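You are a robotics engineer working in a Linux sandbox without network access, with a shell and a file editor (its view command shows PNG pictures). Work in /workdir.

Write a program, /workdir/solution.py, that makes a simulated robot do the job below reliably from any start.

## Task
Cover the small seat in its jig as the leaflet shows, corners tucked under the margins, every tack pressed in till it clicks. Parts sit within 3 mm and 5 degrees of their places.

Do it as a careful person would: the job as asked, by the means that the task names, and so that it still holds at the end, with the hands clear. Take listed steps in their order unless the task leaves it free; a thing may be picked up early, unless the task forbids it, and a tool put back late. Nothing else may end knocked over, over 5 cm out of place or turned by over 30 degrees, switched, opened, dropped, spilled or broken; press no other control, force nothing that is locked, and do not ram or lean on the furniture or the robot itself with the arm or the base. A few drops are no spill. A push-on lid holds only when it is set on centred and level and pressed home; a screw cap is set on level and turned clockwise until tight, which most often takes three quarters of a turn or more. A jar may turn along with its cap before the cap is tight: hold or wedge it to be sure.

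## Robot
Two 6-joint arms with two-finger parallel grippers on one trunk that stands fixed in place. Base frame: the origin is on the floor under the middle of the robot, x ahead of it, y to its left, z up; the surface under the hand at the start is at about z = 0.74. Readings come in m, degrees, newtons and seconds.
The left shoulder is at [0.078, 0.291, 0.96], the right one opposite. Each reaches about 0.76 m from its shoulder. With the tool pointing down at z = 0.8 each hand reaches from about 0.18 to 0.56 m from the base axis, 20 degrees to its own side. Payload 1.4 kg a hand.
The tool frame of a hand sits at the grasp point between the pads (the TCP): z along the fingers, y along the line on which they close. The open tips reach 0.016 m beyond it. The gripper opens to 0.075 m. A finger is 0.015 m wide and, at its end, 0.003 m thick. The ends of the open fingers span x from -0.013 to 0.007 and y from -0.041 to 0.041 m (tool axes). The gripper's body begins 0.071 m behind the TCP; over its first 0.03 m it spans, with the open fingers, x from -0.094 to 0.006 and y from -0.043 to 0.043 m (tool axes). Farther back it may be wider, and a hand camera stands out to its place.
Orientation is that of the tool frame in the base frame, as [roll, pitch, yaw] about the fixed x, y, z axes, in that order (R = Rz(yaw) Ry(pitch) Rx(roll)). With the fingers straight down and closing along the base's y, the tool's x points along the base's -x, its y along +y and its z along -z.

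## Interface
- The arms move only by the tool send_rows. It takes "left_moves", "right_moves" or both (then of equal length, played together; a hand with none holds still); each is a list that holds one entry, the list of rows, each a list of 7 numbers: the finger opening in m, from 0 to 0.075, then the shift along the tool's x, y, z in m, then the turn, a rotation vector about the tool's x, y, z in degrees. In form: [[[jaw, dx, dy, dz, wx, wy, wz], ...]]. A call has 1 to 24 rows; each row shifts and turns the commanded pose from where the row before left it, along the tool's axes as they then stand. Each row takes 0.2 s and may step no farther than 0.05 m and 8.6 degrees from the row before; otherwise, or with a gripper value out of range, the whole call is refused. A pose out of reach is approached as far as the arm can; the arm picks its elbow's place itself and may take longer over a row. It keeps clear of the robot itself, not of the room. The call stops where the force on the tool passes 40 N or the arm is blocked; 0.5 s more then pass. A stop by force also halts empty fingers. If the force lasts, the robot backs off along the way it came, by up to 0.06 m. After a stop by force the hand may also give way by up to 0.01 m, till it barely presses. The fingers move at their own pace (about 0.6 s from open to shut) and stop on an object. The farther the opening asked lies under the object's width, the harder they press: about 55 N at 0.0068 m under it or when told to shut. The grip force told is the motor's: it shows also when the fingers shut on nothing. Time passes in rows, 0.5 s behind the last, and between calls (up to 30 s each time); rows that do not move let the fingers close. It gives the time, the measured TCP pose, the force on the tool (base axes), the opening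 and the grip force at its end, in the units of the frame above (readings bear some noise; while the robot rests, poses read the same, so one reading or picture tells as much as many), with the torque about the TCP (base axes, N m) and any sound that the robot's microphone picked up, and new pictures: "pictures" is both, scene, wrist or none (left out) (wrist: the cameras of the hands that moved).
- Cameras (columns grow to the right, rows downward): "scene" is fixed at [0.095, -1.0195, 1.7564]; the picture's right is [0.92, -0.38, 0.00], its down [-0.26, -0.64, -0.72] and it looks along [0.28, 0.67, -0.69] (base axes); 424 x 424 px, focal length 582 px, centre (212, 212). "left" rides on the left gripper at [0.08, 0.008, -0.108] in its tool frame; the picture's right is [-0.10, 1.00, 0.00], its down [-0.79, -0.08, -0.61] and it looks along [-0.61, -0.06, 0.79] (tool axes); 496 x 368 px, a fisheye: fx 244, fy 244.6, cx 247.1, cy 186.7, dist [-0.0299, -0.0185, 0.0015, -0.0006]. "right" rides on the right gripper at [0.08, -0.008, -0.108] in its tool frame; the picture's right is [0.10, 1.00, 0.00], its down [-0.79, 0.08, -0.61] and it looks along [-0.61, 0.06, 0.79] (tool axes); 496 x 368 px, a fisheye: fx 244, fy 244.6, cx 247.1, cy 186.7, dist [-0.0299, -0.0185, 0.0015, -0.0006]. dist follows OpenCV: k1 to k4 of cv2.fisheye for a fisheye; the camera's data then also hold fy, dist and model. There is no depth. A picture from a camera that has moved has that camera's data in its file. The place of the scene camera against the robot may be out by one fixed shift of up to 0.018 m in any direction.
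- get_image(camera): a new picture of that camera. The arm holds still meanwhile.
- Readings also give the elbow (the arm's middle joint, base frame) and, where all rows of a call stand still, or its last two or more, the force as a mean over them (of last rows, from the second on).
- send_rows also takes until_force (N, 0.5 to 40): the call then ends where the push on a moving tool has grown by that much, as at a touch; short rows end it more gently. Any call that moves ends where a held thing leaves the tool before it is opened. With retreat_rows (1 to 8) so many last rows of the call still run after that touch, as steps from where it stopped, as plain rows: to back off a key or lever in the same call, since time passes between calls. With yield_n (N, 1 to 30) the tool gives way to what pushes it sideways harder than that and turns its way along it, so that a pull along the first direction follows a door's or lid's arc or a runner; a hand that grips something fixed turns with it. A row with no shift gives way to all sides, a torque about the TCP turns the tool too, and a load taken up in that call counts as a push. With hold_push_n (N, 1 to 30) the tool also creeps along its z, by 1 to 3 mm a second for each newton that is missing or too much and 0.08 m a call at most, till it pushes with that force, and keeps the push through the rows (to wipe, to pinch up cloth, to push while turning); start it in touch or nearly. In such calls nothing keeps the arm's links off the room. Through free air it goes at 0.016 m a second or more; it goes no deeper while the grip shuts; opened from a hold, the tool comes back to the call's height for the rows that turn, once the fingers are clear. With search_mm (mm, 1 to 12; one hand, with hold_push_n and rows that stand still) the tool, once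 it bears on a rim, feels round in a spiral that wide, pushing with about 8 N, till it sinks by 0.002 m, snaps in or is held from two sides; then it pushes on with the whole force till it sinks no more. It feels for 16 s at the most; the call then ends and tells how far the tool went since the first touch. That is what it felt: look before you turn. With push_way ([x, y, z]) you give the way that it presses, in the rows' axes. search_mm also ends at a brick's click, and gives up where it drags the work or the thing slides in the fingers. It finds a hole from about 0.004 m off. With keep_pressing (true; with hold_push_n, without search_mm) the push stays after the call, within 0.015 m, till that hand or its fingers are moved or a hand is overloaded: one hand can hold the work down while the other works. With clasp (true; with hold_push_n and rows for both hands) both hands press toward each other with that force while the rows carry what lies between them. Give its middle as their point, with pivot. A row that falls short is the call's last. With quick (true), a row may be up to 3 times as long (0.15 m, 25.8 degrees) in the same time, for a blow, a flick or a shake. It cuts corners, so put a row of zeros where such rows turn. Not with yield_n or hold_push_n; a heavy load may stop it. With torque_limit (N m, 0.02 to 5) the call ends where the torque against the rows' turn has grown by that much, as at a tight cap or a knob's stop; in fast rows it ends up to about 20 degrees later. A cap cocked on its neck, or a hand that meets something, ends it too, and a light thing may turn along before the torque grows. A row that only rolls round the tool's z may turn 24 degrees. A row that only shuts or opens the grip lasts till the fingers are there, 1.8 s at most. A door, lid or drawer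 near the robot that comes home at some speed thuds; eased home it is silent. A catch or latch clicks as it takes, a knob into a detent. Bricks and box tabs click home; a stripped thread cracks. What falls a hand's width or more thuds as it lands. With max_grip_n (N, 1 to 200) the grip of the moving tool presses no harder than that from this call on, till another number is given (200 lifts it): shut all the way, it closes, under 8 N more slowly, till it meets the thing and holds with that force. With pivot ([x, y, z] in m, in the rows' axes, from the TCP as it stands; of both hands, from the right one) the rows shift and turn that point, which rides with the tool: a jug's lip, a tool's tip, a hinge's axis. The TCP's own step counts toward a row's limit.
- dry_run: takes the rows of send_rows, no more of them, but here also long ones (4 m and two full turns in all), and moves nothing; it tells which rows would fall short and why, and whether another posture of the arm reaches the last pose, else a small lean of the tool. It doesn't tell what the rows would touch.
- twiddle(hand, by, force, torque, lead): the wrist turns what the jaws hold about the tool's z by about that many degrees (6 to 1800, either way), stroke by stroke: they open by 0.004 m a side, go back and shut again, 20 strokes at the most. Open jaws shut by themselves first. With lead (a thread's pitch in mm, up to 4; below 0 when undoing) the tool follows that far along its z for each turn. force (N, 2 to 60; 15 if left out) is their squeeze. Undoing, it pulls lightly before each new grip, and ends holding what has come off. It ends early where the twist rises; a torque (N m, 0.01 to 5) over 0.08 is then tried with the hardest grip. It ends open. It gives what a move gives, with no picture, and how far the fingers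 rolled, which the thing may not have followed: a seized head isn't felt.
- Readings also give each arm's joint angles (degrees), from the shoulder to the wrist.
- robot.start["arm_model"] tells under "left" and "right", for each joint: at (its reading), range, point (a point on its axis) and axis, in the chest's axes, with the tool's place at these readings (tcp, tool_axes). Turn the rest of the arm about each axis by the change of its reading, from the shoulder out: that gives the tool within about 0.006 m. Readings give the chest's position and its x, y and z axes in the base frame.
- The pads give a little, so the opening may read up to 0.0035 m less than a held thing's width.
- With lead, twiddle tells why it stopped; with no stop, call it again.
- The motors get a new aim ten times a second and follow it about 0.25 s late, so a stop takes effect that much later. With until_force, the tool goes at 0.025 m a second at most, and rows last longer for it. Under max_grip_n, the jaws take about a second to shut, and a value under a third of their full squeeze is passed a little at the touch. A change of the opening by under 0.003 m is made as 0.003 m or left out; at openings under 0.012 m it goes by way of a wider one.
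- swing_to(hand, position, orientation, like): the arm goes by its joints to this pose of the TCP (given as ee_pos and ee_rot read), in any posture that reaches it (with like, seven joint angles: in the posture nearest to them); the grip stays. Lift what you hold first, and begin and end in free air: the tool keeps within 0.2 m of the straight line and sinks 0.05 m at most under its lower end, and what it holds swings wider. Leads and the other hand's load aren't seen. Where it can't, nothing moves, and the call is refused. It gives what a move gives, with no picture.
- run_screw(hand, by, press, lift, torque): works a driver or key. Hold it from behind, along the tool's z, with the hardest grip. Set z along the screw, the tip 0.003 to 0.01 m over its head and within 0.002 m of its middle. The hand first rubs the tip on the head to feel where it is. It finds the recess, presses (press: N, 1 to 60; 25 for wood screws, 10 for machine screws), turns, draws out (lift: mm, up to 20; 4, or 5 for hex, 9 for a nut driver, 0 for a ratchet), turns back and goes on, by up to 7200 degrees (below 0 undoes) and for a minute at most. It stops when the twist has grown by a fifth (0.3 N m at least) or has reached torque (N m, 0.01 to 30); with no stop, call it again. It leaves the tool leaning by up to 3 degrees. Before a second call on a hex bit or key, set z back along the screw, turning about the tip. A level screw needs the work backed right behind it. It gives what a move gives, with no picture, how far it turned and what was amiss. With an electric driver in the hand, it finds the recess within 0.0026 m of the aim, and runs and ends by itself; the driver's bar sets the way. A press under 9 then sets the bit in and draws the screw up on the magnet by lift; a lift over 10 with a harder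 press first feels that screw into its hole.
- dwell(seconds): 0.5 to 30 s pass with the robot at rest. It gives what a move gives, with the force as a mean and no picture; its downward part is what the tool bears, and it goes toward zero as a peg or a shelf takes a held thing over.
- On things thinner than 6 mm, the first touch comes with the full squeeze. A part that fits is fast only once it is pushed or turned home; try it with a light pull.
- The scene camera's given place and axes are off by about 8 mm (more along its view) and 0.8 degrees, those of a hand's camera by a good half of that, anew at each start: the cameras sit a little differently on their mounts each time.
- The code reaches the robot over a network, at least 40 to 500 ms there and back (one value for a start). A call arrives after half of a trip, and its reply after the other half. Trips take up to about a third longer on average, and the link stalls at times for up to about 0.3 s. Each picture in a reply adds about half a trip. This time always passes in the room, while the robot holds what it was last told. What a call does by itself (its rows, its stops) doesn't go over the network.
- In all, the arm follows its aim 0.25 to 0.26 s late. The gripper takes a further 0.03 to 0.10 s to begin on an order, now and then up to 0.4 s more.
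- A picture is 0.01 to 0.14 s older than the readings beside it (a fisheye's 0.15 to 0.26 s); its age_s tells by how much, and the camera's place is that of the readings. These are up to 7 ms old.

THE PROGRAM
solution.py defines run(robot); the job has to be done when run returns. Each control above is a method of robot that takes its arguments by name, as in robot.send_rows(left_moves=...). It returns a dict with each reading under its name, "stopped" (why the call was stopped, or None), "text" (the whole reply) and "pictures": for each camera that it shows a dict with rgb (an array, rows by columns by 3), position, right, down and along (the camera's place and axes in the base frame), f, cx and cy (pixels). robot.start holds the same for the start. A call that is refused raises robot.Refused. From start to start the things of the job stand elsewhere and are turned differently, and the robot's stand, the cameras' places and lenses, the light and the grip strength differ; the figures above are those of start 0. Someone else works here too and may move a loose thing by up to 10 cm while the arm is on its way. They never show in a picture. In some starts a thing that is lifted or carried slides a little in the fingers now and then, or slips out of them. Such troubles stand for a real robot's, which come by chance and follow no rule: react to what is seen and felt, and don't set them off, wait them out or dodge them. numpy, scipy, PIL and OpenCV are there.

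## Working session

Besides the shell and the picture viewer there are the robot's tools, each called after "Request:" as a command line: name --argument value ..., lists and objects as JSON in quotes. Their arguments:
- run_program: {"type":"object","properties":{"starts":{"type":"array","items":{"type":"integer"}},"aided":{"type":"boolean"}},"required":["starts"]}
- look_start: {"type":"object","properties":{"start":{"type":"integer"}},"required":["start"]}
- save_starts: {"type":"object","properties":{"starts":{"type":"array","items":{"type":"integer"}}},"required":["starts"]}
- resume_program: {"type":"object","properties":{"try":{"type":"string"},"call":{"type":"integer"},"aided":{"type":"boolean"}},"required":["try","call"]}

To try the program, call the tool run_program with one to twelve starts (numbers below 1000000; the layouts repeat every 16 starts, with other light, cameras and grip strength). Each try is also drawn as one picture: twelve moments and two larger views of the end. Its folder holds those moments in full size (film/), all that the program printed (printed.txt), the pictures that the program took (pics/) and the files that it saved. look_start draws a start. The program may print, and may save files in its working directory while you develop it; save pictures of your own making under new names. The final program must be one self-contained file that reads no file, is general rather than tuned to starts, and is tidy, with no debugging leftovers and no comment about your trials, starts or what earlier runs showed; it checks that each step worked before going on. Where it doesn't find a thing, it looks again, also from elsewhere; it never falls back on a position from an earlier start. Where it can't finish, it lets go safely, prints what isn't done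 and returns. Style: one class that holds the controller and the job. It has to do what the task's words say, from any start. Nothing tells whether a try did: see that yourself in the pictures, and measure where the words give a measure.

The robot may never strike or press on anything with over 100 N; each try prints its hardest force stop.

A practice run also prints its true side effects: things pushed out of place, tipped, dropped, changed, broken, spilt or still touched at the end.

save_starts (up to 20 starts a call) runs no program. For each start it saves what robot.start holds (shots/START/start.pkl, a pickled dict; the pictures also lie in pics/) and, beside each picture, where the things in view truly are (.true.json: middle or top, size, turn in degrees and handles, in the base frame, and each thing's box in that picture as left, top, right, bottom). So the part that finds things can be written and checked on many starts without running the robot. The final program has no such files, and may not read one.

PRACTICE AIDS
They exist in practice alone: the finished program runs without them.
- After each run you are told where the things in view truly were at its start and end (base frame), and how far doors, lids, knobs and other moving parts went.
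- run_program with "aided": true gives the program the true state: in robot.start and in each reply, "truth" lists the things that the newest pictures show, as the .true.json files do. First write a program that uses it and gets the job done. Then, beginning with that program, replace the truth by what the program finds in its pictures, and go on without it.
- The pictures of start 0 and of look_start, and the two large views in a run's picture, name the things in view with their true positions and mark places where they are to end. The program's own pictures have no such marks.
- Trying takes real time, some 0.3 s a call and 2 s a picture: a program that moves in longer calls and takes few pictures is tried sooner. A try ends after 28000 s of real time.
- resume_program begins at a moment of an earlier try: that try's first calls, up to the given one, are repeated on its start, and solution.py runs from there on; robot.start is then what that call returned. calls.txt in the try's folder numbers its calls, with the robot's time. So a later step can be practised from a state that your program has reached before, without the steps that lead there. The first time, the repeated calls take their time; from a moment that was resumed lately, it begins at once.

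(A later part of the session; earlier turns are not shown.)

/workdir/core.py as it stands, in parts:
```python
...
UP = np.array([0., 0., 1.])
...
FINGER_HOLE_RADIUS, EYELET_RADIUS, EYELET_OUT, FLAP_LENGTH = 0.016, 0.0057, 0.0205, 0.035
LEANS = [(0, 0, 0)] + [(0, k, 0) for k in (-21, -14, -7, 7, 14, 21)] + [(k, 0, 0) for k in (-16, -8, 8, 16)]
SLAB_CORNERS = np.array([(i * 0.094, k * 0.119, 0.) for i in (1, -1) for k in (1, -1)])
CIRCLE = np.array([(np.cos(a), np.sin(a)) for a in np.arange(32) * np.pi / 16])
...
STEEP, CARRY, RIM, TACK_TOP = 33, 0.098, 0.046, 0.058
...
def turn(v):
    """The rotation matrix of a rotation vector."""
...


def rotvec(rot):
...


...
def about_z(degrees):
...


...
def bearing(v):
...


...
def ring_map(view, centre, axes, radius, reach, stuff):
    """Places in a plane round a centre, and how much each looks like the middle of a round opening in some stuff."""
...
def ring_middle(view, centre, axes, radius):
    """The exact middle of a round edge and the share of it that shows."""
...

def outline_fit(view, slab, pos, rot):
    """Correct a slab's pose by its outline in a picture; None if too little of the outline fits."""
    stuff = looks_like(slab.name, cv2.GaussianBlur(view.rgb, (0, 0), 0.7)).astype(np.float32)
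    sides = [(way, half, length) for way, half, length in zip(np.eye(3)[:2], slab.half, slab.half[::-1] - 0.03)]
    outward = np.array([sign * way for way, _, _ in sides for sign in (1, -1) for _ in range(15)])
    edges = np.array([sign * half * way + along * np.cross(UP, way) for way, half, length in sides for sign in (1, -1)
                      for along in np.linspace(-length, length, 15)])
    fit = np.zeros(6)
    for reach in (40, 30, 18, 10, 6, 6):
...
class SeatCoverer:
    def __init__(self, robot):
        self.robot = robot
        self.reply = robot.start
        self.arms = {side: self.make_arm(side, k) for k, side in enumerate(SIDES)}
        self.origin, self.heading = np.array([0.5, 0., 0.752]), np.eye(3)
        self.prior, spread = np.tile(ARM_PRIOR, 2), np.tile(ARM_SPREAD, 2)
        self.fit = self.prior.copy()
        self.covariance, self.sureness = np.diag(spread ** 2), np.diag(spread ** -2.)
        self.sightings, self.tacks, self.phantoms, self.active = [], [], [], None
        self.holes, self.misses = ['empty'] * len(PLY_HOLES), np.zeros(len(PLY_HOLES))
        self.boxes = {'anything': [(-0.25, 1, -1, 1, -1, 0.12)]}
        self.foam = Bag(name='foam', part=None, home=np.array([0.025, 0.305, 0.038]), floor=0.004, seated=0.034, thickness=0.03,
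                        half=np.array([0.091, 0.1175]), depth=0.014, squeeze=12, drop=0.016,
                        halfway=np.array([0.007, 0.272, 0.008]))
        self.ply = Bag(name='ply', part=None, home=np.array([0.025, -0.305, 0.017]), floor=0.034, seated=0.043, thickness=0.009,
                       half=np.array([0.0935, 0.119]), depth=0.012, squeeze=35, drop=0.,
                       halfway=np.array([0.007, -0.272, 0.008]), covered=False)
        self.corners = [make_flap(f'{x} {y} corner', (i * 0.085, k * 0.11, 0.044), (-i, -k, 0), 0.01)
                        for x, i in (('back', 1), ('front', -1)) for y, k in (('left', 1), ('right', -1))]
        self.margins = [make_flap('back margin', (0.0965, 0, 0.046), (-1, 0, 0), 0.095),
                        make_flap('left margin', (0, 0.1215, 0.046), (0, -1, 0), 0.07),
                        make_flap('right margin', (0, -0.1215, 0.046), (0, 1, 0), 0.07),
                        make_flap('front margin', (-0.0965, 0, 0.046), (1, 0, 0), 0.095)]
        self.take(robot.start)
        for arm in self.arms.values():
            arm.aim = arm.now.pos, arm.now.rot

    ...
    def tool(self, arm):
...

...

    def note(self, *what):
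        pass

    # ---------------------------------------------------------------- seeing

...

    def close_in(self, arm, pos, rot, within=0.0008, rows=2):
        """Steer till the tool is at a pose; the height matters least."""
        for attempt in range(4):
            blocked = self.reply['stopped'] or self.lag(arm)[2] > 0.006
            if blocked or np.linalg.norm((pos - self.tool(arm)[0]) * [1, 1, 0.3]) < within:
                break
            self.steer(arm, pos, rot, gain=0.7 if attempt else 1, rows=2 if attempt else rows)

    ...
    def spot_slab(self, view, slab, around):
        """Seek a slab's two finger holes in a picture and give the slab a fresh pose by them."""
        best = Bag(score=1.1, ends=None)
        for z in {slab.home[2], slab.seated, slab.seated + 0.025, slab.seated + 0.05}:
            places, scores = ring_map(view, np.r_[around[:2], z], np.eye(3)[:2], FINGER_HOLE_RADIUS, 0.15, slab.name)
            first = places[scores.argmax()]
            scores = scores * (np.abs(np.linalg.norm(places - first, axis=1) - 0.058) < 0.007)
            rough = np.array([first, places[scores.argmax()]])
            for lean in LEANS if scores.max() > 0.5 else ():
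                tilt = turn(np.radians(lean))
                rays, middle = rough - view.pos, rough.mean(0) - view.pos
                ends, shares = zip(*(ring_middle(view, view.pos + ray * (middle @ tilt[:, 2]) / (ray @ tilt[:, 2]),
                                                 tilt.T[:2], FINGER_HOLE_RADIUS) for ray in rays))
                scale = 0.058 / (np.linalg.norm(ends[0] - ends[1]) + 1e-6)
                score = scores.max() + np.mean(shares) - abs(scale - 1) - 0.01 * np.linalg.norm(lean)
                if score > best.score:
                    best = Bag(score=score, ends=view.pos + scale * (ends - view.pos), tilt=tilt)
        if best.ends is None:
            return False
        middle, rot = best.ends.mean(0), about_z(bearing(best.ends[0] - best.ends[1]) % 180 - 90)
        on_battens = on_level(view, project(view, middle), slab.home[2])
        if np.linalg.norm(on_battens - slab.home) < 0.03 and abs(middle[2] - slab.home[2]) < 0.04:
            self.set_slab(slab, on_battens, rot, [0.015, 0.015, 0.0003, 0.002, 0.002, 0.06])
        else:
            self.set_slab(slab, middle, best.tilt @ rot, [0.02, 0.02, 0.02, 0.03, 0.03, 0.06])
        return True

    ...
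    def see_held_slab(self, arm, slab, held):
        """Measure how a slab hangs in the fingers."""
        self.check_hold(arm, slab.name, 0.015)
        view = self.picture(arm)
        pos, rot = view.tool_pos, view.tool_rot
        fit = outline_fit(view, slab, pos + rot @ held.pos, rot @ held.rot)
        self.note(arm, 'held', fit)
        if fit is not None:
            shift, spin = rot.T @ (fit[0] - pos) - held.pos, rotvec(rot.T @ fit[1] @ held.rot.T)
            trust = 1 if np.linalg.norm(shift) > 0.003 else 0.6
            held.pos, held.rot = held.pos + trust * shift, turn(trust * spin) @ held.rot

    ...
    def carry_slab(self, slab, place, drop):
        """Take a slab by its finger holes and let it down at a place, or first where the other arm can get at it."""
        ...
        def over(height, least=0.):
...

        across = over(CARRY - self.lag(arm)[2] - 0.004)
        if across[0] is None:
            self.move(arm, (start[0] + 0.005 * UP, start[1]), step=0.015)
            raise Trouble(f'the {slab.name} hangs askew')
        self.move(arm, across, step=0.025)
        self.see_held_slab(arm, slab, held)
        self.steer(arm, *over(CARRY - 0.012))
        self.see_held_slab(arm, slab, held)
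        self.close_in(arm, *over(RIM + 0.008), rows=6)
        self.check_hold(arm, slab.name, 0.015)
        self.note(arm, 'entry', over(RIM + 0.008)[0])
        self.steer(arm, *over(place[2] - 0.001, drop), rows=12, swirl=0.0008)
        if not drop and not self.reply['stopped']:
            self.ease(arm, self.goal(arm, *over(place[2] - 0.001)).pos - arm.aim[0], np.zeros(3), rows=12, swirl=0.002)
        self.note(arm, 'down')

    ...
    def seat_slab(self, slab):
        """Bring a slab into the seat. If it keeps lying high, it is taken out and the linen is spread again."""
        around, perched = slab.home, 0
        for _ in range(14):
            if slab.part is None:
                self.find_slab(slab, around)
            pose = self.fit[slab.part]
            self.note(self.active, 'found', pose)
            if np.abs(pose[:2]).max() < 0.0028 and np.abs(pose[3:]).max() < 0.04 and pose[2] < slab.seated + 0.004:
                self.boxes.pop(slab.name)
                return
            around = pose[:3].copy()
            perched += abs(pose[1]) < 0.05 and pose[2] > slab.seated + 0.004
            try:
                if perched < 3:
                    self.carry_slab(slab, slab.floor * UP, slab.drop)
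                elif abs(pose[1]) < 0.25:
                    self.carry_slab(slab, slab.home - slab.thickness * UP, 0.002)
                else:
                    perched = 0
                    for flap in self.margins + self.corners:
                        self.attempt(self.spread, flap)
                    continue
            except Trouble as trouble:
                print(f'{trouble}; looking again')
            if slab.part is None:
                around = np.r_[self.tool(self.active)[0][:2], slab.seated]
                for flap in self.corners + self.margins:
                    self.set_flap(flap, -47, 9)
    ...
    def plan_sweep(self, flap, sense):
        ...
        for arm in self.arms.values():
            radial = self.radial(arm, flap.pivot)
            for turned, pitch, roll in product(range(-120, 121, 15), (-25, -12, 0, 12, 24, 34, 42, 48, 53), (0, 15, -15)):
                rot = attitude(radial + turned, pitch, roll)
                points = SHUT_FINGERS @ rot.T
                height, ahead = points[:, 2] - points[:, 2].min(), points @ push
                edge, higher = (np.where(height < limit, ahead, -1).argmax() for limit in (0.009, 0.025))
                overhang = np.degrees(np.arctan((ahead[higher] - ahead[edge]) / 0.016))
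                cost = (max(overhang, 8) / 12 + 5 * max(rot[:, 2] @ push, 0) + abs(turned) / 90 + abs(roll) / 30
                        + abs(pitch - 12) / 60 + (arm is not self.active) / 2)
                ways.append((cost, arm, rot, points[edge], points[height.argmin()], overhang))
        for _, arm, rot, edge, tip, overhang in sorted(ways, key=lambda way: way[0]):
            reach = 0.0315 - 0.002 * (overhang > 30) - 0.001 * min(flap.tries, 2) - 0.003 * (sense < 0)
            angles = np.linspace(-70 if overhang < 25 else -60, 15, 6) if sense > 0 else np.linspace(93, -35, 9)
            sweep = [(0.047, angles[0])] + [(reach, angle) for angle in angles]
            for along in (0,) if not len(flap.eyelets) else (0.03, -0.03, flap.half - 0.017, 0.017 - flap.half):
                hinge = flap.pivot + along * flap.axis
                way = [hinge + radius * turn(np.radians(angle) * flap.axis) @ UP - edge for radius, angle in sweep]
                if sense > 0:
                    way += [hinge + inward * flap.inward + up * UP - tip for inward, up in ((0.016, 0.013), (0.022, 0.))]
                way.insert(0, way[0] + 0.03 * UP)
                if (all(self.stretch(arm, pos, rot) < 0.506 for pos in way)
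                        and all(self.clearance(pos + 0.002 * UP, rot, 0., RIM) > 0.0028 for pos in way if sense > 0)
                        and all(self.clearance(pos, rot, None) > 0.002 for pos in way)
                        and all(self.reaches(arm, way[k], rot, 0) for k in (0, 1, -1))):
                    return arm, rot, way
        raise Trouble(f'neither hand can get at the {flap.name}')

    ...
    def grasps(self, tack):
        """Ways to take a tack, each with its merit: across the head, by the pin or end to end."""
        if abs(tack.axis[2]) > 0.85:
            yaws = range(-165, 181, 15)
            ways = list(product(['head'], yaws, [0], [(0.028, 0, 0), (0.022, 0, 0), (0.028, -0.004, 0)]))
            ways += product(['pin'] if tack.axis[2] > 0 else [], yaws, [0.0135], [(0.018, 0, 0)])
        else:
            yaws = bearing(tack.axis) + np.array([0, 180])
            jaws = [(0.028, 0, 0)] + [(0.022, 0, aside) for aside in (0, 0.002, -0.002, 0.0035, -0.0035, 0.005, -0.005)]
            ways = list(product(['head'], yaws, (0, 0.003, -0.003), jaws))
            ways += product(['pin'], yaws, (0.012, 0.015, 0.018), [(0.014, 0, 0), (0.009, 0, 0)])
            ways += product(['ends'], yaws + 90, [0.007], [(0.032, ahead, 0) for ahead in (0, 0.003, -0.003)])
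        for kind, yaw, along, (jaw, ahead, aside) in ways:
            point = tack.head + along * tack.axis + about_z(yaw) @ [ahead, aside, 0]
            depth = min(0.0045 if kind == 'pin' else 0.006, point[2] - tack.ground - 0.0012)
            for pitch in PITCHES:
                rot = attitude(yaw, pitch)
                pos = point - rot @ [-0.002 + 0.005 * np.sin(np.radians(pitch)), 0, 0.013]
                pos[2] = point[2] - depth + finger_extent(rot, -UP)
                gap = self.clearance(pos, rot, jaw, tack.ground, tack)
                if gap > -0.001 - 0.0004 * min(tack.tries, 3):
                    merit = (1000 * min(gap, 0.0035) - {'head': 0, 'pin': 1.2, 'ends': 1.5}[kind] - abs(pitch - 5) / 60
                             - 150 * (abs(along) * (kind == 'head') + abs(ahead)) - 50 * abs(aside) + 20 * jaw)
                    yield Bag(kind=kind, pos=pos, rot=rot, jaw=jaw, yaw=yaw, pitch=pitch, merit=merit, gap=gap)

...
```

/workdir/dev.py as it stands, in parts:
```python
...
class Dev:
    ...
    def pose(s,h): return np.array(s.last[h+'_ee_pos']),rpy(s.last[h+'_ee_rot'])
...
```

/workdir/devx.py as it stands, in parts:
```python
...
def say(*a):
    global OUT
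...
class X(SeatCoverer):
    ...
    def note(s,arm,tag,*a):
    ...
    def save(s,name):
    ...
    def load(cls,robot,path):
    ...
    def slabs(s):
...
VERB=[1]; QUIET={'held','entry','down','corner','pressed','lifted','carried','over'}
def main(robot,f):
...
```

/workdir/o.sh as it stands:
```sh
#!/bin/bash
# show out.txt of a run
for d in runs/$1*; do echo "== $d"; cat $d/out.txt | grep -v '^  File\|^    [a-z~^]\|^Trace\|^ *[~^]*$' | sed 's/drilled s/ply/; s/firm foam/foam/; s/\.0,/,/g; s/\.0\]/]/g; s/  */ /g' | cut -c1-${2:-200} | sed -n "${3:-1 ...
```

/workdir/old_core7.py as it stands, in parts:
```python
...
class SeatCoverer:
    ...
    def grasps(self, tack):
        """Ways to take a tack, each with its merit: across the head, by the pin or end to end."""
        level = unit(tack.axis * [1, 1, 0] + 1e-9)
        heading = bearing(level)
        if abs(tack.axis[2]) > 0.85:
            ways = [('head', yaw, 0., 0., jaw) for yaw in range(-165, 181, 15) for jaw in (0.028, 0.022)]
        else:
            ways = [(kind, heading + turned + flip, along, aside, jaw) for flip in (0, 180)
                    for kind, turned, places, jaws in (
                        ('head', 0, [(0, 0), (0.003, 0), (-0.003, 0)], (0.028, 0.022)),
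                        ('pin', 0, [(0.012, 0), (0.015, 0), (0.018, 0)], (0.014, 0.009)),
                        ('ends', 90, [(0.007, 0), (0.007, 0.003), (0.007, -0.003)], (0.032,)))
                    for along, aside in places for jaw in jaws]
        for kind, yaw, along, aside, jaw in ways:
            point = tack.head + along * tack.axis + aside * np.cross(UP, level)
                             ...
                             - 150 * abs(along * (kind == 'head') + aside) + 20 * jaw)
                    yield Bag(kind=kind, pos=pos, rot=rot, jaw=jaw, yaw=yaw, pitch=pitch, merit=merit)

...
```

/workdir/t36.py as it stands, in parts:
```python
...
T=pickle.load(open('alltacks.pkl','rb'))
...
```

```bash
cd /workdir && cp core.py old_core9.py && python - <<'EOF'
s=open('core.py').read()
def rep(a,b):
    global s
    assert s.count(a)==1,(s.count(a),a); s=s.replace(a,b)
rep("LEANS = [(0, 0, 0)] + [(0, k, 0) for k in (-21, -14, -7, 7, 14, 21)] + [(k, 0, 0) for k in (-16, -8, 8, 16)]\n",
    "LEANS = np.array(list(product((-16, -8, 0, 8, 16), (-21, -14, -7, 0, 7, 14, 21))))\n")
rep('''def outline_fit(''','''def hole_pair(view, rough, lean):
    """The exact middles of a slab's finger holes if it leans by so many degrees about x and y, and how well that fits."""
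    tilt = turn(np.radians([*lean, 0]))
    rays, middle = rough - view.pos, rough.mean(0) - view.pos
    ends, shares = zip(*(ring_middle(view, view.pos + ray * (middle @ tilt[:, 2]) / (ray @ tilt[:, 2]), tilt.T[:2],
                                     FINGER_HOLE_RADIUS) for ray in rays))
    scale = 0.058 / (np.linalg.norm(ends[0] - ends[1]) + 1e-6)
    return Bag(ends=view.pos + scale * (ends - view.pos), lean=lean, tilt=tilt,
               score=np.mean(shares) - abs(scale - 1) - 0.003 * np.linalg.norm(lean) - 0.04 * lean.any())


def outline_fit(''')
a=s.index("        best = Bag(score=1.1, ends=None)"); b=s.index("        on_battens = on_level")
s=s[:a]+'''        pairs = []
        for z in {slab.home[2], slab.seated, slab.seated + 0.025, slab.seated + 0.05}:
            places, scores = ring_map(view, np.r_[around[:2], z], np.eye(3)[:2], FINGER_HOLE_RADIUS, 0.15, slab.name)
            first = places[scores.argmax()]
            scores = scores * (np.abs(np.linalg.norm(places - first, axis=1) - 0.058) < 0.007)
            rough = np.array([first, places[scores.argmax()]])
            pairs += [(scores.max(), hole_pair(view, rough, lean)) for lean in LEANS if scores.max() > 0.5]
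        if not pairs:
            return False
        plainness, best = max(pairs, key=lambda pair: pair[0] + pair[1].score)
        for step in (0, 4, 4, 2, 2, 1, 1):
            best = max([best] + [hole_pair(view, best.ends, best.lean + step * way) for way in CIRCLE[::4]],
                       key=lambda pair: pair.score)
        if plainness + best.score < 1.1:
            return False
        middle, rot = best.ends.mean(0), about_z(bearing((best.ends[0] - best.ends[1]) @ best.tilt) % 180 - 90)
'''+s[b:]
rep("        around, perched = slab.home, 0\n","        around, lowerings = slab.home, 0\n")
rep('''            if np.abs(pose[:2]).max() < 0.0028 and np.abs(pose[3:]).max() < 0.04 and pose[2] < slab.seated + 0.004:
                self.boxes.pop(slab.name)
                return
''','''            low = pose[2] < slab.seated + 0.004
            if low and np.abs(pose[:2]).max() < 0.0028 and np.abs(pose[3:]).max() < 0.04:
                self.boxes.pop(slab.name)
                self.floor = slab.seated
                return
''')
rep('''            perched += abs(pose[1]) < 0.05 and pose[2] > slab.seated + 0.004
            try:
                if perched < 3:
                    self.carry_slab(slab, slab.floor * UP, slab.drop)
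                elif abs(pose[1]) < 0.25:
                    self.carry_slab(slab, slab.home - slab.thickness * UP, 0.002)
                else:
                    perched = 0
''','''            try:
                if lowerings < 2 or low and abs(pose[1]) < 0.05:
                    self.carry_slab(slab, self.floor * UP, slab.drop)
                    lowerings += abs(self.tool(self.active)[0][1]) < 0.05
                elif abs(pose[1]) < 0.24:
                    self.carry_slab(slab, slab.halfway, 0.002)
                else:
                    lowerings = 0
''')
rep("floor=0.004, seated=0.034","seated=0.034"); rep("floor=0.034, seated=0.043","seated=0.043")
rep("        self.boxes = {'anything'","        self.floor = 0.004\n        self.boxes = {'anything'")
rep('''+ 5 * max(rot[:, 2] @ push, 0) + abs(turned) / 90 + abs(roll) / 30
                        + abs(pitch - 12) / 60''','''+ 5 * max(rot[:, 2] @ flap.inward + 0.25 * (sense < 0), 0)
                        + abs(turned) / 90 + abs(roll) / 30 + abs(pitch - 12) / 60''')
rep("np.linspace(93, -35, 9)\n            sweep = [(0.047, angles[0])]","np.linspace(100, -35, 9)\n            sweep = [(0.047, angles[0] + 20 * (sense < 0))]")
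rep("                way.insert(0, way[0] + 0.03 * UP)\n","""                way = [np.maximum(pos, [-1, -1, self.floor + 0.001 - tip[2]]) for pos in way]
                way.insert(0, way[0] + (0.03 if sense > 0 else 0.06) * UP)
""")
open('core.py','w').write(s)
EOF
cat > t46.py <<'EOF'
from devx import *
import glob,time
st=pickle.load(open('/workdir/runs/015_start0/log.pkl','rb'))[0][2]
for f in sorted(glob.glob('v/slabs_*.pkl')):
    for d in pickle.load(open(f,'rb')):
        if (d['run']=='043_start2' and d['n']>60) or (d['run']=='045_start4' and d['n'] in(128,162,168,196,202,208,174,150,190)) or (d['run']=='044_start4' and d['n']>125): continue
        s=SeatCoverer(Bag(start=st)); slab=getattr(s,d['slab'].name); t0=time.time()
        ok=s.spot_slab(d['view'],slab,d['around']); fit=s.fit[slab.part]; R=turn(fit[3:])
        c=fit[:3]-R[:,2]*slab.thickness/2
        print(d['run'],d['n'],slab.name,np.round(d['c']*1000),d['yaw']+90,d['tilt'],'| err',np.round((c-d['c'])*1000,1),'rv',np.degrees(rotvec(R)).round(1),round(time.time()-t0,2))
EOF
python t46.py; cat t41.py
```

```text
043_start2 10 ply [  25. -305.   13.] 0.0 0 | err [-4.2  4.7 -0.5] rv [0.  0.  0.4] 0.22
043_start2 29 foam [ 25. 305.  23.] 0.0 0 | err [ 0.8  5.3 -0. ] rv [ 0.   0.  -0.2] 0.27
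043_start2 56 foam [ 17. 259.  52.] 0.0 15 | err [ 2.   1.1 -1.1] rv [-14.    0.1   0.5] 0.32
043_start2 60 foam [ 17. 259.  52.] 0.0 15 | err [ 0.1  0.5 -0.7] rv [-14.    0.    0.3] 0.31
043_start5 9 ply [  25. -305.   13.] 0.0 0 | err [-0.9 -0.8 -0.5] rv [ 0.   0.  -0.2] 0.23
043_start5 28 foam [ 25. 305.  23.] 0.0 0 | err [-0.7  1.8  0. ] rv [ 0.   0.  -0.1] 0.27
043_start5 67 foam [-1.  1. 19.] 0.0 0 | err [ 1.  -1.  -0.7] rv [0.  0.  0.1] 0.27
043_start5 80 ply [  12. -303.   13.] 0.0 0 | err [ 0.  -0.5 -0.5] rv [0.  0.  0.2] 0.23
043_start5 102 ply [-2.  2. 38.] 0.0 0 | err [ 0.3 -1.3  0.6] rv [ 0.   0.  -0.1] 0.23
043_start7 9 ply [  25. -305.   13.] 0.0 0 | err [-1.8 -3.3 -0.5] rv [0.  0.  0.2] 0.27
043_start7 28 foam [ 25. 305.  23.] 0.0 0 | err [-7.7  6.1 -0. ] rv [ 0.   0.  -0.1] 0.28
043_start7 54 foam [ 22. 306.  23.] 0.0 0 | err [ 0.9  0.3 -0. ] rv [ 0.   0.  -0.2] 0.29
043_start7 76 foam [ 1.  1. 19.] 0.0 0 | err [ 1.6  0.2 -0. ] rv [0.  0.  0.4] 0.27
043_start7 97 ply [-2.  1. 38.] 0.0 0 | err [ 0.2  0.2 -0.4] rv [0.  0.  0.2] 0.27
044_start2 10 ply [  25. -305.   13.] 0.0 0 | err [-4.5  4.3 -0.5] rv [ 0.  0. -0.] 0.22
044_start2 29 foam [ 25. 305.  23.] 0.0 0 | err [ 0.7  5.3 -0. ] rv [ 0.   0.  -0.3] 0.27
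044_start2 70 foam [-2.  0. 41.] 0.0 14 | err [ 0.9 -0.5 -0.7] rv [ 0.  14.   0.1] 0.27
044_start2 81 foam [-1.  1. 19.] 0.0 0 | err [-0.6  0.2 -0.5] rv [0.  0.  0.1] 0.26
044_start2 92 ply [  18. -304.   13.] 0.0 0 | err [-0.1 -0.3 -0.5] rv [0.  0.  0.2] 0.27
044_start2 113 ply [-1.  2. 38.] 0.0 0 | err [-0.1 -0.8  0.3] rv [ 0.   0.  -0.1] 0.27
044_start4 9 ply [  25. -305.   13.] 0.0 0 | err [12.6  8.9 -0.5] rv [0.  0.  0.4] 0.22
044_start4 28 foam [ 25. 305.  23.] 0.0 0 | err [ 7.6 -1.3 -0. ] rv [0.  0.  0.9] 0.31
044_start4 64 foam [  7. 270.  23.] 0.0 0 | err [ 0.2  0.8 -0.9] rv [ 0.  0. -0.] 0.28
044_start4 81 foam [ 10. 264.  23.] 3.0 0 | err [ 0.7  1.5 -0.8] rv [0.  0.  3.6] 0.27
044_start4 105 foam [ 3.  1. 43.] 0.0 12 | err [ 0.2  1.8 -1.2] rv [13.  -0.1  1. ] 0.32
044_start4 125 foam [ 1.  3. 43.] -1.0 12 | err [ 0.3  1.4 -0.6] rv [13.   0.1 -0.5] 0.32
045_start4 106 foam [ 3.  1. 43.] 0.0 12 | err [ 0.2  1.7 -0.9] rv [13.  -0.1  1. ] 0.32
045_start4 156 foam [ 2.  1. 43.] -1.0 12 | err [ 0.2  1.1 -0.7] rv [13.  -0.   0.2] 0.31
045_start4 214 foam [ 2.  4. 43.] 0.0 12 | err [ 0.5  0.4 -0.2] rv [13.  -0.1  0.9] 0.31
045_start4 229 foam [ 1.  3. 57.] 1.0 17 | err [ 1.5  1.5 -1.3] rv [ 11.  -14.    0.1] 0.32
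045_start4 238 foam [ 1.  3. 57.] 1.0 17 | err [ 0.5 -0.4 -0.8] rv [ 10.6 -12.6  -0. ] 0.32
from t36 import *
SENSE=int(sys.argv[1])
for J in sorted(set(JS.values())):
    s=ideal(J); s.tacks=[]; s.active=s.arms['left']; out=[]
    for f in s.corners+s.margins: s.set_flap(f,-47,9)
    for f in s.corners+s.margins:
        f.tries=0; s.boxes.pop(f.name)
        try:
            arm,rot,way=s.plan_sweep(f,SENSE); s.active=arm
            P=SHUT_FINGERS@rot.T; h=P[:,2]-P[:,2].min(); ah=P@(SENSE*f.inward)
            e,hi=(np.where(h<l,ah,-1).argmax() for l in (0.009,0.025))
            e0=way[1]+P[e]-f.pivot
            out.append(f"{''.join(w[0] for w in f.name.split())}:{arm.side[0]} oh{np.degrees(np.arctan((ah[hi]-ah[e])/0.016)):.0f} ax{rot[:,2]@(SENSE*f.inward):.2f}")
        except Trouble: out.append(f.name+' NONE')
    print(J,' '.join(out))
```

```bash
cd /workdir && python t41.py -1 | cut -c1-200; python t41.py 1 | cut -c1-200; cat solution.py; cat runs/045_start4/base.txt
```

```text
(0.46, -0.08) blc:l oh0 ax0.34 brc:r oh7 ax0.30 flc:r oh0 ax0.26 frc:r oh0 ax0.19 bm:r oh8 ax0.57 lm:r oh2 ax0.29 rm:r oh0 ax0.26 fm:r oh0 ax0.17
(0.46, -0.03) blc:l oh0 ax0.27 brc:r oh3 ax0.29 flc:r oh0 ax0.27 frc:r oh0 ax0.20 bm:r oh6 ax0.30 lm:r oh5 ax0.30 rm:r oh0 ax0.24 fm:r oh0 ax0.16
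(0.46, 0.02) blc:l oh2 ax0.29 brc:r oh0 ax0.28 flc:r oh0 ax0.30 frc:l oh0 ax0.27 bm:l oh6 ax0.30 lm:l oh0 ax0.24 rm:l oh5 ax0.30 fm:l oh0 ax0.15
(0.51, -0.18) blc:r oh4 ax0.38 brc:r oh4 ax0.30 flc:r oh0 ax0.26 frc:r oh0 ax0.15 bm:r oh7 ax0.30 lm:r oh4 ax0.29 rm:r oh0 ax0.25 fm:r oh0 ax0.20
(0.51, -0.13) blc:l oh0 ax0.21 brc:r oh0 ax0.28 flc:r oh0 ax0.22 frc:r oh0 ax0.21 bm:r oh3 ax0.29 lm:r oh7 ax0.30 rm:r oh0 ax0.23 fm:r oh0 ax0.16
(0.51, -0.08) blc:l oh7 ax0.10 brc:r oh9 ax0.42 flc:r oh0 ax0.24 frc:r oh0 ax0.20 bm:r oh9 ax0.58 lm:r oh0 ax0.28 rm:r oh0 ax0.26 fm:r oh0 ax0.26
(0.51, -0.03) blc:l oh4 ax0.37 brc:r oh7 ax0.40 flc:r oh0 ax0.24 frc:r oh0 ax0.22 bm:r oh7 ax0.56 lm:r oh2 ax0.29 rm:r oh0 ax0.24 fm:r oh0 ax0.22
(0.56, -0.03) blc:l oh2 ax0.16 brc:r oh0 ax0.21 flc:r oh0 ax0.19 frc:l oh1 ax0.19 bm:l oh2 ax0.62 lm:l oh0 ax0.29 rm:l oh1 ax0.59 fm:l oh8 ax0.09
(0.46, -0.08) blc:l oh10 ax-0.01 brc:r oh11 ax-0.02 flc:r oh3 ax0.00 frc:r oh8 ax0.04 bm:r oh26 ax-0.20 lm:r oh9 ax0.03 rm:r oh12 ax-0.00 fm:r oh13 ax-0.02
(0.46, -0.03) blc:l oh12 ax-0.04 brc:r oh21 ax-0.18 flc:r oh9 ax-0.08 frc:l oh10 ax-0.11 bm:l oh32 ax-0.37 lm:l oh12 ax-0.01 rm:r oh9 ax0.04 fm:r oh11 ax0.01
(0.46, 0.02) blc:l oh21 ax-0.18 brc:r oh12 ax-0.05 flc:r oh10 ax-0.10 frc:l oh9 ax-0.09 bm:l oh29 ax-0.28 lm:l oh10 ax0.05 rm:r oh13 ax-0.01 fm:r oh12 ax-0.01
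(0.51, -0.18) blc:r oh43 ax-0.62 brc:r oh19 ax-0.23 flc:r oh2 ax0.00 frc:r oh8 ax-0.04 bm:r oh35 ax-0.55 lm:r oh11 ax0.01 rm:r oh12 ax-0.00 fm:r oh13 ax-0.01
(0.51, -0.13) blc:l oh36 ax-0.48 brc:r oh17 ax-0.19 flc:r oh1 ax0.00 frc:r oh12 ax-0.05 bm:r oh35 ax-0.53 lm:r oh9 ax-0.07 rm:r oh9 ax0.04 fm:r oh12 ax0.02
(0.51, -0.08) blc:l oh20 ax-0.13 brc:r oh16 ax-0.15 flc:r oh3 ax0.00 frc:r oh9 ax0.02 bm:r oh35 ax-0.52 lm:l oh12 ax-0.00 rm:r oh12 ax-0.01 fm:r oh12 ax-0.01
(0.51, -0.03) blc:l oh22 ax-0.17 brc:r oh19 ax-0.22 flc:r oh9 ax-0.06 frc:l oh12 ax-0.04 bm:l oh43 ax-0.64 lm:l oh13 ax-0.02 rm:r oh11 ax0.01 fm:r oh13 ax-0.03
(0.56, -0.03) blc:l oh35 ax-0.43 brc:r oh40 ax-0.47 flc:r oh8 ax-0.04 frc:r oh20 ax-0.16 bm:r oh55 ax-0.73 lm:l oh13 ax-0.03 rm:r oh11 ax0.01 fm:r oh13 ax-0.01
import sys; sys.path.insert(0,'/workdir')
from devx import *
import time
class Y(X):
    def spread(s,f):
        X.spread(s,f)
    def prepare(s):
        s.foam.part=None
        s.find_slab(s.foam,np.array([0,0,0.04]))
        s.seat_slab(s.foam); s.flaps()
    def set_tacks(s): pass
def job(r):
    s=Y.load(r,'/workdir/runs/044_start4/c104.pkl'); VERB[0]=0
    try: s.run()
    finally: say(s.holes,'cpu',round(time.process_time()),'t',s.reply['time_s']); s.save('end')
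def run(robot): main(robot,job)
/workdir/runs/044_start4/c104.pkl
```

```bash
cd /workdir && sed -i "s/        X.spread(s,f)/        X.spread(s,f); s.snap('scene'); s.flaps()/" solution.py
```

```text
(no output)
```

Request:
resume_program --try "044_start4" --call 104 --aided true

```text
start 4: the program ran to its end; ended at 665 s after 163 calls; force stops 0; side effects: none; picture: runs/046_start4/film.png
truly, at the start (base frame, m): firm foam slab middle [0.535, 0.125, 0.775], turned -90.0 degrees; drilled seat ply middle [0.535, -0.485, 0.765], turned -90.0 degrees; press tack middle [0.32, -0.176, 0.76], turned -106.0 degrees; press tack middle [0.399, 0.132, 0.76], turned -9.0 degrees; press tack middle [0.289, 0.084, 0.75], turned -172.0 degrees; press tack middle [0.408, 0.06, 0.76], turned 91.0 degrees; press tack middle [0.325, 0.142, 0.76], turned 0.0 degrees; press tack middle [0.306, -0.581, 0.76], turned -5.0 degrees; press tack middle [0.398, -0.58, 0.76], turned 86.0 degrees; press tack middle [0.288, -0.302, 0.748], turned -103.0 degrees; press tack middle [0.285, -0.495, 0.751], turned 137.0 degrees; press tack middle [0.369, -0.322, 0.76], turned -56.0 degrees; front left linen corner middle [0.418, -0.063, 0.811], turned to -35.1 degrees (shut -60.0, open 93.0); left linen margin middle [0.51, -0.049, 0.812], turned to -35.1 degrees (shut -60.0, open 93.0); front right linen corner middle [0.418, -0.297, 0.811], turned to -35.1 degrees (shut -60.0, open 93.0); front linen margin middle [0.403, -0.18, 0.812], turned to -35.1 degrees (shut -60.0, open 93.0)
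truly, at the end (base frame, m): firm foam slab middle [0.508, -0.179, 0.771], turned -90.0 degrees; drilled seat ply middle [0.535, -0.485, 0.765], turned -90.0 degrees; press tack middle [0.324, -0.177, 0.76], turned -19.0 degrees; press tack middle [0.4, 0.135, 0.76], turned 78.0 degrees; press tack middle [0.289, 0.086, 0.748], turned 135.0 degrees; press tack middle [0.412, 0.06, 0.76], turned 4.0 degrees; press tack middle [0.325, 0.145, 0.76], turned 87.0 degrees; press tack middle [0.306, -0.577, 0.76], turned 82.0 degrees; press tack middle [0.401, -0.58, 0.76], turned 0.0 degrees; press tack middle [0.288, -0.302, 0.748], turned -103.0 degrees; press tack middle [0.285, -0.495, 0.751], turned 137.0 degrees; press tack middle [0.372, -0.32, 0.76], turned 31.0 degrees; front right linen corner middle [0.416, -0.296, 0.811], turned to -36.0 degrees (shut -60.0, open 93.0); right linen margin middle [0.509, -0.311, 0.812], turned to -36.6 degrees (shut -60.0, open 93.0); front linen margin middle [0.399, -0.179, 0.809], turned to -48.8 degrees (shut -60.0, open 93.0)
truly, parts that move: front left linen corner turns from -60 (shut) to 93 (open) degrees: -35.1 at the start, -35.9 to -35.1 on the way, -35.9 at the end; left linen margin turns from -60 (shut) to 93 (open) degrees: -35.1 at the start, -35.1 to 93 on the way, -32.8 at the end; front right linen corner turns from -60 (shut) to 93 (open) degrees: -35.1 at the start, -36 to -35.1 on the way, -36 at the end; front linen margin turns from -60 (shut) to 93 (open) degrees: -35.1 at the start, -48.8 to -35.1 on the way, -48.8 at the end; back linen margin turns from -60 (shut) to 93 (open) degrees: -60 at the start, -60 to -60 on the way, -60 at the end; right linen margin turns from -60 (shut) to 93 (open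) degrees: -35.2 at the start, -36.6 to -35.2 on the way, -36.6 at the end; back left linen corner turns from -60 (shut) to 93 (open) degrees: -35.9 at the start, -40.1 to -35.9 on the way, -40.1 at the end; yellow air stapler magazine slide slides from 0 (shut) to 110 (open) mm: 0 at the start, 0 to 0 on the way, 0 at the end
```

```bash
cd /workdir; ./o.sh 046 170 1,90
```

```text
== runs/046_start4
#106 r found [ 0.0027 -0.0019 0.0569 0.2091 -0.0005 0.0056] t 258 p [ -4 4 125] w 0.0751
 truth [('foam', [3, 1, 43], -90, 12), ('ply', [25, -305, 13], -90, 0)] {'front margin': -36.1, 'left margin': 93, 'back margin': -60.0}
#106 r plan right [25. 0.] 0.016 [0. 0. 0.004] t 258 p [ -4 4 125] w 0.0751
#126 r found [ 0.0024 -0.0007 0.0571 0.2271 -0.0023 0.0199] t 301 p [ -5 6 124] w 0.0751
 truth [('foam', [3, 2, 43], -90, 12), ('ply', [25, -305, 13], -90, 0)] {'front margin': -36.1, 'left margin': 93, 'back margin': -60.0}
#126 r plan right [25. 0.] 0.016 [0. 0. 0.004] t 301 p [ -5 6 124] w 0.0751
#146 r found [ 0.002 0.0026 0.0575 0.2277 -0. -0.0021] t 342 p [ -5 9 125] w 0.0751
 truth [('foam', [2, 6, 43], -91, 12), ('ply', [25, -305, 13], -90, 0)] {'front margin': -36.2, 'left margin': 93, 'back margin': -60.0}
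#146 r plan right [33. 2.5157] 0.002 [0.007 0.272 0.008] t 342 p [ -5 9 125] w 0.0751
#171 l found [ 0.0105 0.2712 0.0374 -0. -0. 0.0051] t 403 p [ -4 266 120] w 0.0748
 truth [('foam', [10, 271, 23], -90, 0), ('ply', [25, -305, 13], -90, 0)] {'left margin': 93.0}
#172 r fold back margin right [ 0.047 -0.042 0.03 ] [ 0.3 0.12 -0.94] [-0.25 -0.95 -0.2 ] t 409 p [-250 -358 244] w 0.053
 flaps {'back margin': -60, 'back right corner': -35.4, 'right margin': -35.3}
#179 r fold left margin right [-0.043 0.073 0.03 ] [ 0.15 0.29 -0.94] [-0.97 -0.16 -0.2 ] t 430 p [109 -38 112] w 0.0
 flaps {'left margin': -32.7, 'front left corner': -35.9, 'back left corner': -35.9, 'front margin': -36.2}
#186 r fold right margin right [-0.031 -0.074 0.038] [ 0.21 -0.25 -0.94] [-0.98 -0.05 -0.2 ] t 449 p [-40 128 107] w 0.0
 flaps {'right margin': -36.6, 'front right corner': -36, 'back right corner': -35.4, 'front margin': -36.2}
#192 r fold front margin right [-0.047 -0.032 0.035] [-0.19 0.09 -0.98] [-0.87 0.44 0.21] t 464 p [ -28 -131 115] w 0.0
 flaps {'front margin': -36.2, 'front right corner': -36.0}
#198 r fold back left corner right [0.041 0.082 0.028] [ 0.47 0.07 -0.88] [-0.81 0.44 -0.39] t 480 p [-101 -33 111] w 0.0
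 flaps {'back left corner': -40.1, 'left margin': -32.7, 'back margin': -60.0}
#205 r fold back right corner right [ 0.041 -0.084 0.028] [ 0.31 -0.11 -0.94] [-0.81 -0.55 -0.2 ] t 496 p [ 89 124 112] w 0.0
 flaps {'back right corner': -42, 'right margin': -36.6, 'back margin': -60.0}
#212 r fold front left corner right [-0.052 0.076 0.036] [-0.04 0.33 -0.94] [-0.71 -0.67 -0.2 ] t 514 p [ 95 -122 116] w 0.0
 flaps {'front left corner': -35.9, 'left margin': -32.7, 'front margin': -36.2}
#218 r fold front right corner right [-0.05 -0.074 0.033] [-0.18 -0.11 -0.98] [-0.83 -0.51 0.21] t 530 p [-91 115 112] w 0.0
 flaps {'front right corner': -36, 'right margin': -36.6, 'front margin': -36.2}
#224 r found [ 0.0105 0.2712 0.0374 -0. -0. 0.0051] t 545 p [ -86 -113 109] w 0.0
 truth [('foam', [10, 271, 23], -90, 0), ('ply', [25, -305, 13], -90, 0)] {'right margin': -36.6, 'front margin': -36.2}
#224 r plan right [33. 2.5157] 0.016 [0. 0. 0.004] t 545 p [ -86 -113 109] w 0.0
the right hand doesn't get to its place; looking again
#234 l found [0.0103 0.2707 0.0373 0.0001 0. 0.0032] t 571 p [ 5 266 123] w 0.0748
 truth [('foam', [10, 271, 23], -90, 0), ('ply', [25, -305, 13], -90, 0)] {'left margin': -32.7, 'back left corner': -40.1, 'front margin': -36.2}
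#235 r plan right [33. 2.5157] 0.016 [0. 0. 0.004] t 577 p [-241 -363 236] w 0.0541
the right hand doesn't get to its place; looking again
#246 l found [ 0.01 0.2708 0.0374 -0. -0. 0.003 ] t 605 p [ 5 265 123] w 0.0748
 truth [('foam', [10, 271, 23], -90, 0), ('ply', [25, -305, 13], -90, 0)] {'left margin': -32.7, 'back left corner': -40.1, 'front margin': -36.2}
#247 r plan right [33. 2.5157] 0.016 [0. 0. 0.004] t 611 p [-250 -360 239] w 0.0541
#266 r found [-0.0013 0.0007 0.0331 -0.0002 -0. 0.0041] t 660 p [-10 0 120] w 0.0751
 truth [('foam', [-2, 1, 19], -90, 0), ('ply', [25, -305, 13], -90, 0)] {'front margin': -48.8, 'back margin': -60, 'left margin': -32.8}
 flaps {'front margin': -48.8, 'back margin': -60, 'left margin': -32.8}
The seat is covered, and all ten tacks have clicked.
['empty', 'empty', 'empty', 'empty', 'empty', 'empty', 'empty', 'empty', 'empty', 'empty'] cpu 6 t 664.7
CHECKPOINT end 267
```

```bash
cd /workdir && cat > lg2.py <<'EOF'
import sys,pickle,numpy as np
from scipy.spatial.transform import Rotation
sys.path.insert(0,'/workdir')
log=pickle.load(open(f'runs/{sys.argv[1]}/log.pkl','rb')); off=int(sys.argv[4]) if len(sys.argv)>4 else 0
f=lambda v:str(np.round(v).astype(int).tolist()).replace(' ','')
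for i in range(int(sys.argv[2])-off,int(sys.argv[3])-off+1):
    n,k,r=log[i]; side='left' if 'left_moves' in k else 'right'
    rows=np.array(k.get(side+'_moves',[[[0]*7]])[0])
    print(i+off,side[0],len(rows),'t',r['time_s'],'p',f(np.array(r[side+'_ee_pos'])*1000),'rot',f(r[side+'_ee_rot']),'q',f(r[side+'_joint angles']),'F',f(r[side+'_contact_force']),'w',r[side+'_width'],r.get('heard') or '',(r['stopped'] or '')[:90])
EOF
python lg2.py 046_start4 224 256 104
```

```text
Traceback (most recent call last):
  File "/workdir/lg2.py", line 9, in <module>
    print(i+off,side[0],len(rows),'t',r['time_s'],'p',f(np.array(r[side+'_ee_pos'])*1000),'rot',f(r[side+'_ee_rot']),'q',f(r[side+'_joint angles']),'F',f(r[side+'_contact_force']),'w',r[side+'_width'],r.get('heard') or '',(r['stopped'] or '')[:90])
                                      ~^^^^^^^^^^
KeyError: 'time_s'
```

```bash
cd /workdir && sed -i "s/    n,k,r=log\[i\]; side/    n,k,r=log[i]\n    if n!='send_rows': continue\n    side/" lg2.py && python lg2.py 046_start4 225 256 104
```

```text
225 r 20 t 550.3 p [512,88,850] rot [175,32,176] q [43,69,0,28,56,109,41] F [0,0,0] w 0.0748  
226 r 1 t 551.3 p [512,88,850] rot [175,32,176] q [43,69,0,28,56,109,41] F [-1,-1,0] w 0.0748  
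227 r 11 t 554.4 p [523,88,818] rot [174,33,176] q [42,69,0,37,46,109,40] F [0,-1,0] w 0.0541  
228 r 1 t 555.4 p [523,88,818] rot [174,33,176] q [42,69,0,37,46,109,40] F [1,-1,0] w 0.0541  
229 r 1 t 556.4 p [524,89,820] rot [174,35,178] q [43,66,0,43,40,109,38] F [-2,-3,-1] w 0.0541  
230 r 4 t 558.0 p [523,88,859] rot [174,35,178] q [43,65,0,37,48,109,38] F [-1,-1,0] w 0.0541  
231 r 24 t 563.6 p [301,-533,986] rot [178,15,134] q [-45,9,0,92,63,88,1] F [1,-1,1] w 0.0541  
232 r 3 t 564.9 p [278,-536,986] rot [177,15,132] q [-49,7,0,95,63,87,0] F [0,0,0] w 0.0541  
233 l 21 t 569.9 p [516,82,878] rot [-179,17,157] q [25,51,0,55,58,89,2] F [3,-2,0] w 0.0748  
234 l 1 t 570.9 p [516,82,878] rot [-179,17,157] q [25,51,0,55,58,90,2] F [1,0,0] w 0.0748  
235 l 22 t 576.7 p [288,531,1004] rot [180,17,-135] q [-45,5,0,93,64,90,0] F [0,1,0] w 0.0748  
236 r 24 t 582.5 p [510,41,889] rot [175,30,174] q [39,56,0,44,55,107,41] F [-5,-5,-1] w 0.0751  
237 r 7 t 584.7 p [507,88,853] rot [174,31,175] q [43,69,0,28,57,108,42] F [-1,0,0] w 0.0751  
238 r 1 t 585.6 p [507,88,853] rot [174,31,175] q [43,69,0,28,57,108,42] F [-1,0,0] w 0.0751  
239 r 11 t 588.8 p [516,90,818] rot [173,32,176] q [43,68,0,39,45,108,41] F [4,4,0] w 0.0541  
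240 r 1 t 589.8 p [516,90,817] rot [174,32,176] q [43,68,0,39,45,108,41] F [-1,0,0] w 0.0541  
241 r 1 t 590.7 p [513,90,821] rot [172,34,176] q [43,64,0,46,40,108,40] F [2,2,0] w 0.0541  
242 r 4 t 592.3 p [512,89,861] rot [173,33,176] q [43,63,0,40,48,108,40] F [-1,1,0] w 0.0541  
243 r 24 t 597.9 p [294,-531,988] rot [178,14,134] q [-46,9,0,93,64,88,0] F [0,-1,0] w 0.0541  
244 r 3 t 599.2 p [269,-534,989] rot [178,13,132] q [-49,6,0,95,65,87,-1] F [-2,1,0] w 0.0541  
245 l 21 t 604.2 p [515,81,878] rot [-179,17,157] q [25,51,0,55,58,89,2] F [-2,1,-1] w 0.0748  
246 l 1 t 605.2 p [515,81,878] rot [-179,17,157] q [25,51,0,55,58,89,2] F [-2,1,-1] w 0.0748  
247 l 22 t 611.0 p [288,531,1004] rot [180,17,-135] q [-45,5,0,93,64,90,0] F [0,0,1] w 0.0748  
248 r 24 t 616.6 p [507,41,891] rot [174,32,174] q [40,53,0,51,49,108,40] F [-5,-5,0] w 0.0751  
249 r 7 t 618.8 p [506,88,855] rot [174,32,176] q [44,64,0,38,51,108,41] F [1,3,1] w 0.0751  
250 r 1 t 619.7 p [506,88,855] rot [174,32,176] q [44,64,0,38,51,108,41] F [0,-1,0] w 0.0751  
251 r 11 t 623.1 p [519,88,811] rot [174,32,176] q [43,71,0,35,48,109,41] F [5,4,0] w 0.0541  
252 r 9 t 625.6 p [521,85,809] rot [174,32,176] q [42,70,0,38,46,108,40] F [1,1,0] w 0.0541  
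253 r 11 t 628.9 p [522,85,793] rot [174,32,175] q [42,71,0,37,44,108,41] F [6,5,-1] w 0.0541  
254 r 4 t 632.1 p [522,86,792] rot [174,32,176] q [42,72,0,37,44,108,41] F [0,-1,0] w 0.0299  
255 r 10 t 635.5 p [475,96,879] rot [175,32,176] q [47,58,0,43,53,110,44] F [2,0,0] w 0.0286  
256 r 1 t 636.4 p [475,96,879] rot [175,32,176] q [47,58,0,43,53,110,44] F [1,0,0] w 0.0286  
```

```bash
cd /workdir && python lg.py 043_start0 1 1000 > v/lg0.txt; grep -c . v/lg0.txt; python - <<'EOF'
import re,numpy as np
L=[]
for l in open('/workdir/v/lg0.txt'):
    m=re.search(r'^(\d+) (\S+) .*lag \[(\S+)\] .* F \[(\S+)\]',l)
    if m:
        lag=list(map(int,m[3].split(','))); F=list(map(int,m[4].split(',')))
        if lag[2]>=4: print(m[1],m[2],lag,F)
EOF
```

```text
602
92 nudge/fold/fold_flaps [3, 3, 6] [0, 1, 3]
99 nudge/fold/fold_flaps [3, -2, 5] [2, -1, 3]
104 nudge/fold/fold_flaps [2, 2, 7] [0, 0, 3]
109 nudge/fold/fold_flaps [7, 1, 6] [-1, 0, 2]
124 nudge/fold/fold_flaps [3, -1, 6] [-1, -1, 3]
129 nudge/fold/fold_flaps [1, 2, 4] [1, 2, 4]
134 nudge/fold/fold_flaps [2, 0, 6] [-2, 0, 3]
139 nudge/fold/fold_flaps [4, 2, 6] [0, -1, 1]
161 travel/view_ground/inspect [1, 1, 34] [1, 1, 1]
225 travel/insert_tack/stand_tack [-73, 9, 9] [-3, -1, -2]
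237 press_tack/set_tacks/run [2, 1, 14] [-6, -2, 0]
250 travel/lay_down/stand_tack [1, -13, 18] [-1, -1, 0]
305 travel/insert_tack/stand_tack [-71, -9, 7] [2, 1, 0]
322 press_tack/set_tacks/run [1, -2, 9] [-6, -2, 0]
338 travel/lay_down/stand_tack [-19, 40, 32] [-1, 0, 0]
354 travel/insert_tack/stand_tack [-8, -1, 18] [-2, -2, 0]
373 travel/view_ground/inspect [39, 60, 51] [3, -2, 0]
403 travel/insert_tack/stand_tack [-29, -9, 14] [4, -2, -1]
418 press_tack/set_tacks/run [2, -2, 16] [-2, 1, 0]
447 travel/insert_tack/stand_tack [-39, -4, 17] [1, 0, 0]
472 travel/lay_down/stand_tack [43, 150, 85] [0, 1, 0]
487 travel/insert_tack/stand_tack [-19, -8, 13] [1, 0, 0]
503 press_tack/set_tacks/run [-3, -1, 4] [-6, 3, 0]
517 travel/lay_down/stand_tack [3, -2, 28] [1, -1, 1]
534 travel/insert_tack/stand_tack [-14, 0, 13] [2, -1, 0]
565 travel/lay_down/stand_tack [80, 191, 82] [2, -1, 0]
583 travel/insert_tack/stand_tack [-17, 8, 12] [2, -1, 1]
```

```bash
cd /workdir && python - <<'EOF'
s=open('core.py').read()
def rep(a,b):
    global s
    assert s.count(a)==1,(s.count(a),a); s=s.replace(a,b)
rep('''within=0.0008, rows=2):
        """Steer till the tool is at a pose; the height matters least."""''','''within=0.0008, rows=2, give=0.013):
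        """Steer till the tool is at a pose, or is held up by more than it may give; the height matters least."""''')
rep("self.lag(arm)[2] > 0.006\n","self.lag(arm)[2] > give\n")
rep("*over(RIM + 0.008), rows=6)","*over(RIM + 0.008), rows=6, give=0.006)")
rep("merit=merit, gap=gap)","merit=merit)")
open('core.py','w').write(s)
EOF
cat > build.py <<'EOF'
"core.py -> solution.py without the notes"
import re,ast,sys
s=open('/workdir/core.py').read()
s=s.replace("    def note(self, *what):\n        pass\n\n","")
s=''.join(l for l in s.splitlines(True) if not l.lstrip().startswith('self.note('))
head='''"""Cover a small seat: foam and ply into the linen, corners in, margins over them, ten tacks pressed till they click.

The arms' readings are too coarse for this job. So the hand cameras keep measuring the arms' errors against the holes
of the jig and the parts, and every move is planned in the jig's frame with these errors taken out.
"""
'''
s=head+s+'''

def run(robot):
    SeatCoverer(robot).run()
'''
ast.parse(s); assert '.note(' not in s
open(sys.argv[1] if len(sys.argv)>1 else '/workdir/solution.py','w').write(s); print(len(s.splitlines()),'lines')
EOF
cat > dev_full.py <<'EOF'
import sys; sys.path.insert(0,'/workdir')
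from devx import *
import time
class Y(X):
    def prepare(s): X.prepare(s); s.slabs(); s.save('folded')
def job(r):
    s=Y(r); VERB[0]=0
    try: s.run()
    finally: say(s.holes,'cpu',round(time.process_time()),'t',s.reply['time_s']); s.save('end')
def run(robot): main(robot,job)
EOF
python build.py v/final.py; cp dev_full.py solution.py
```

```text
1893 lines
```

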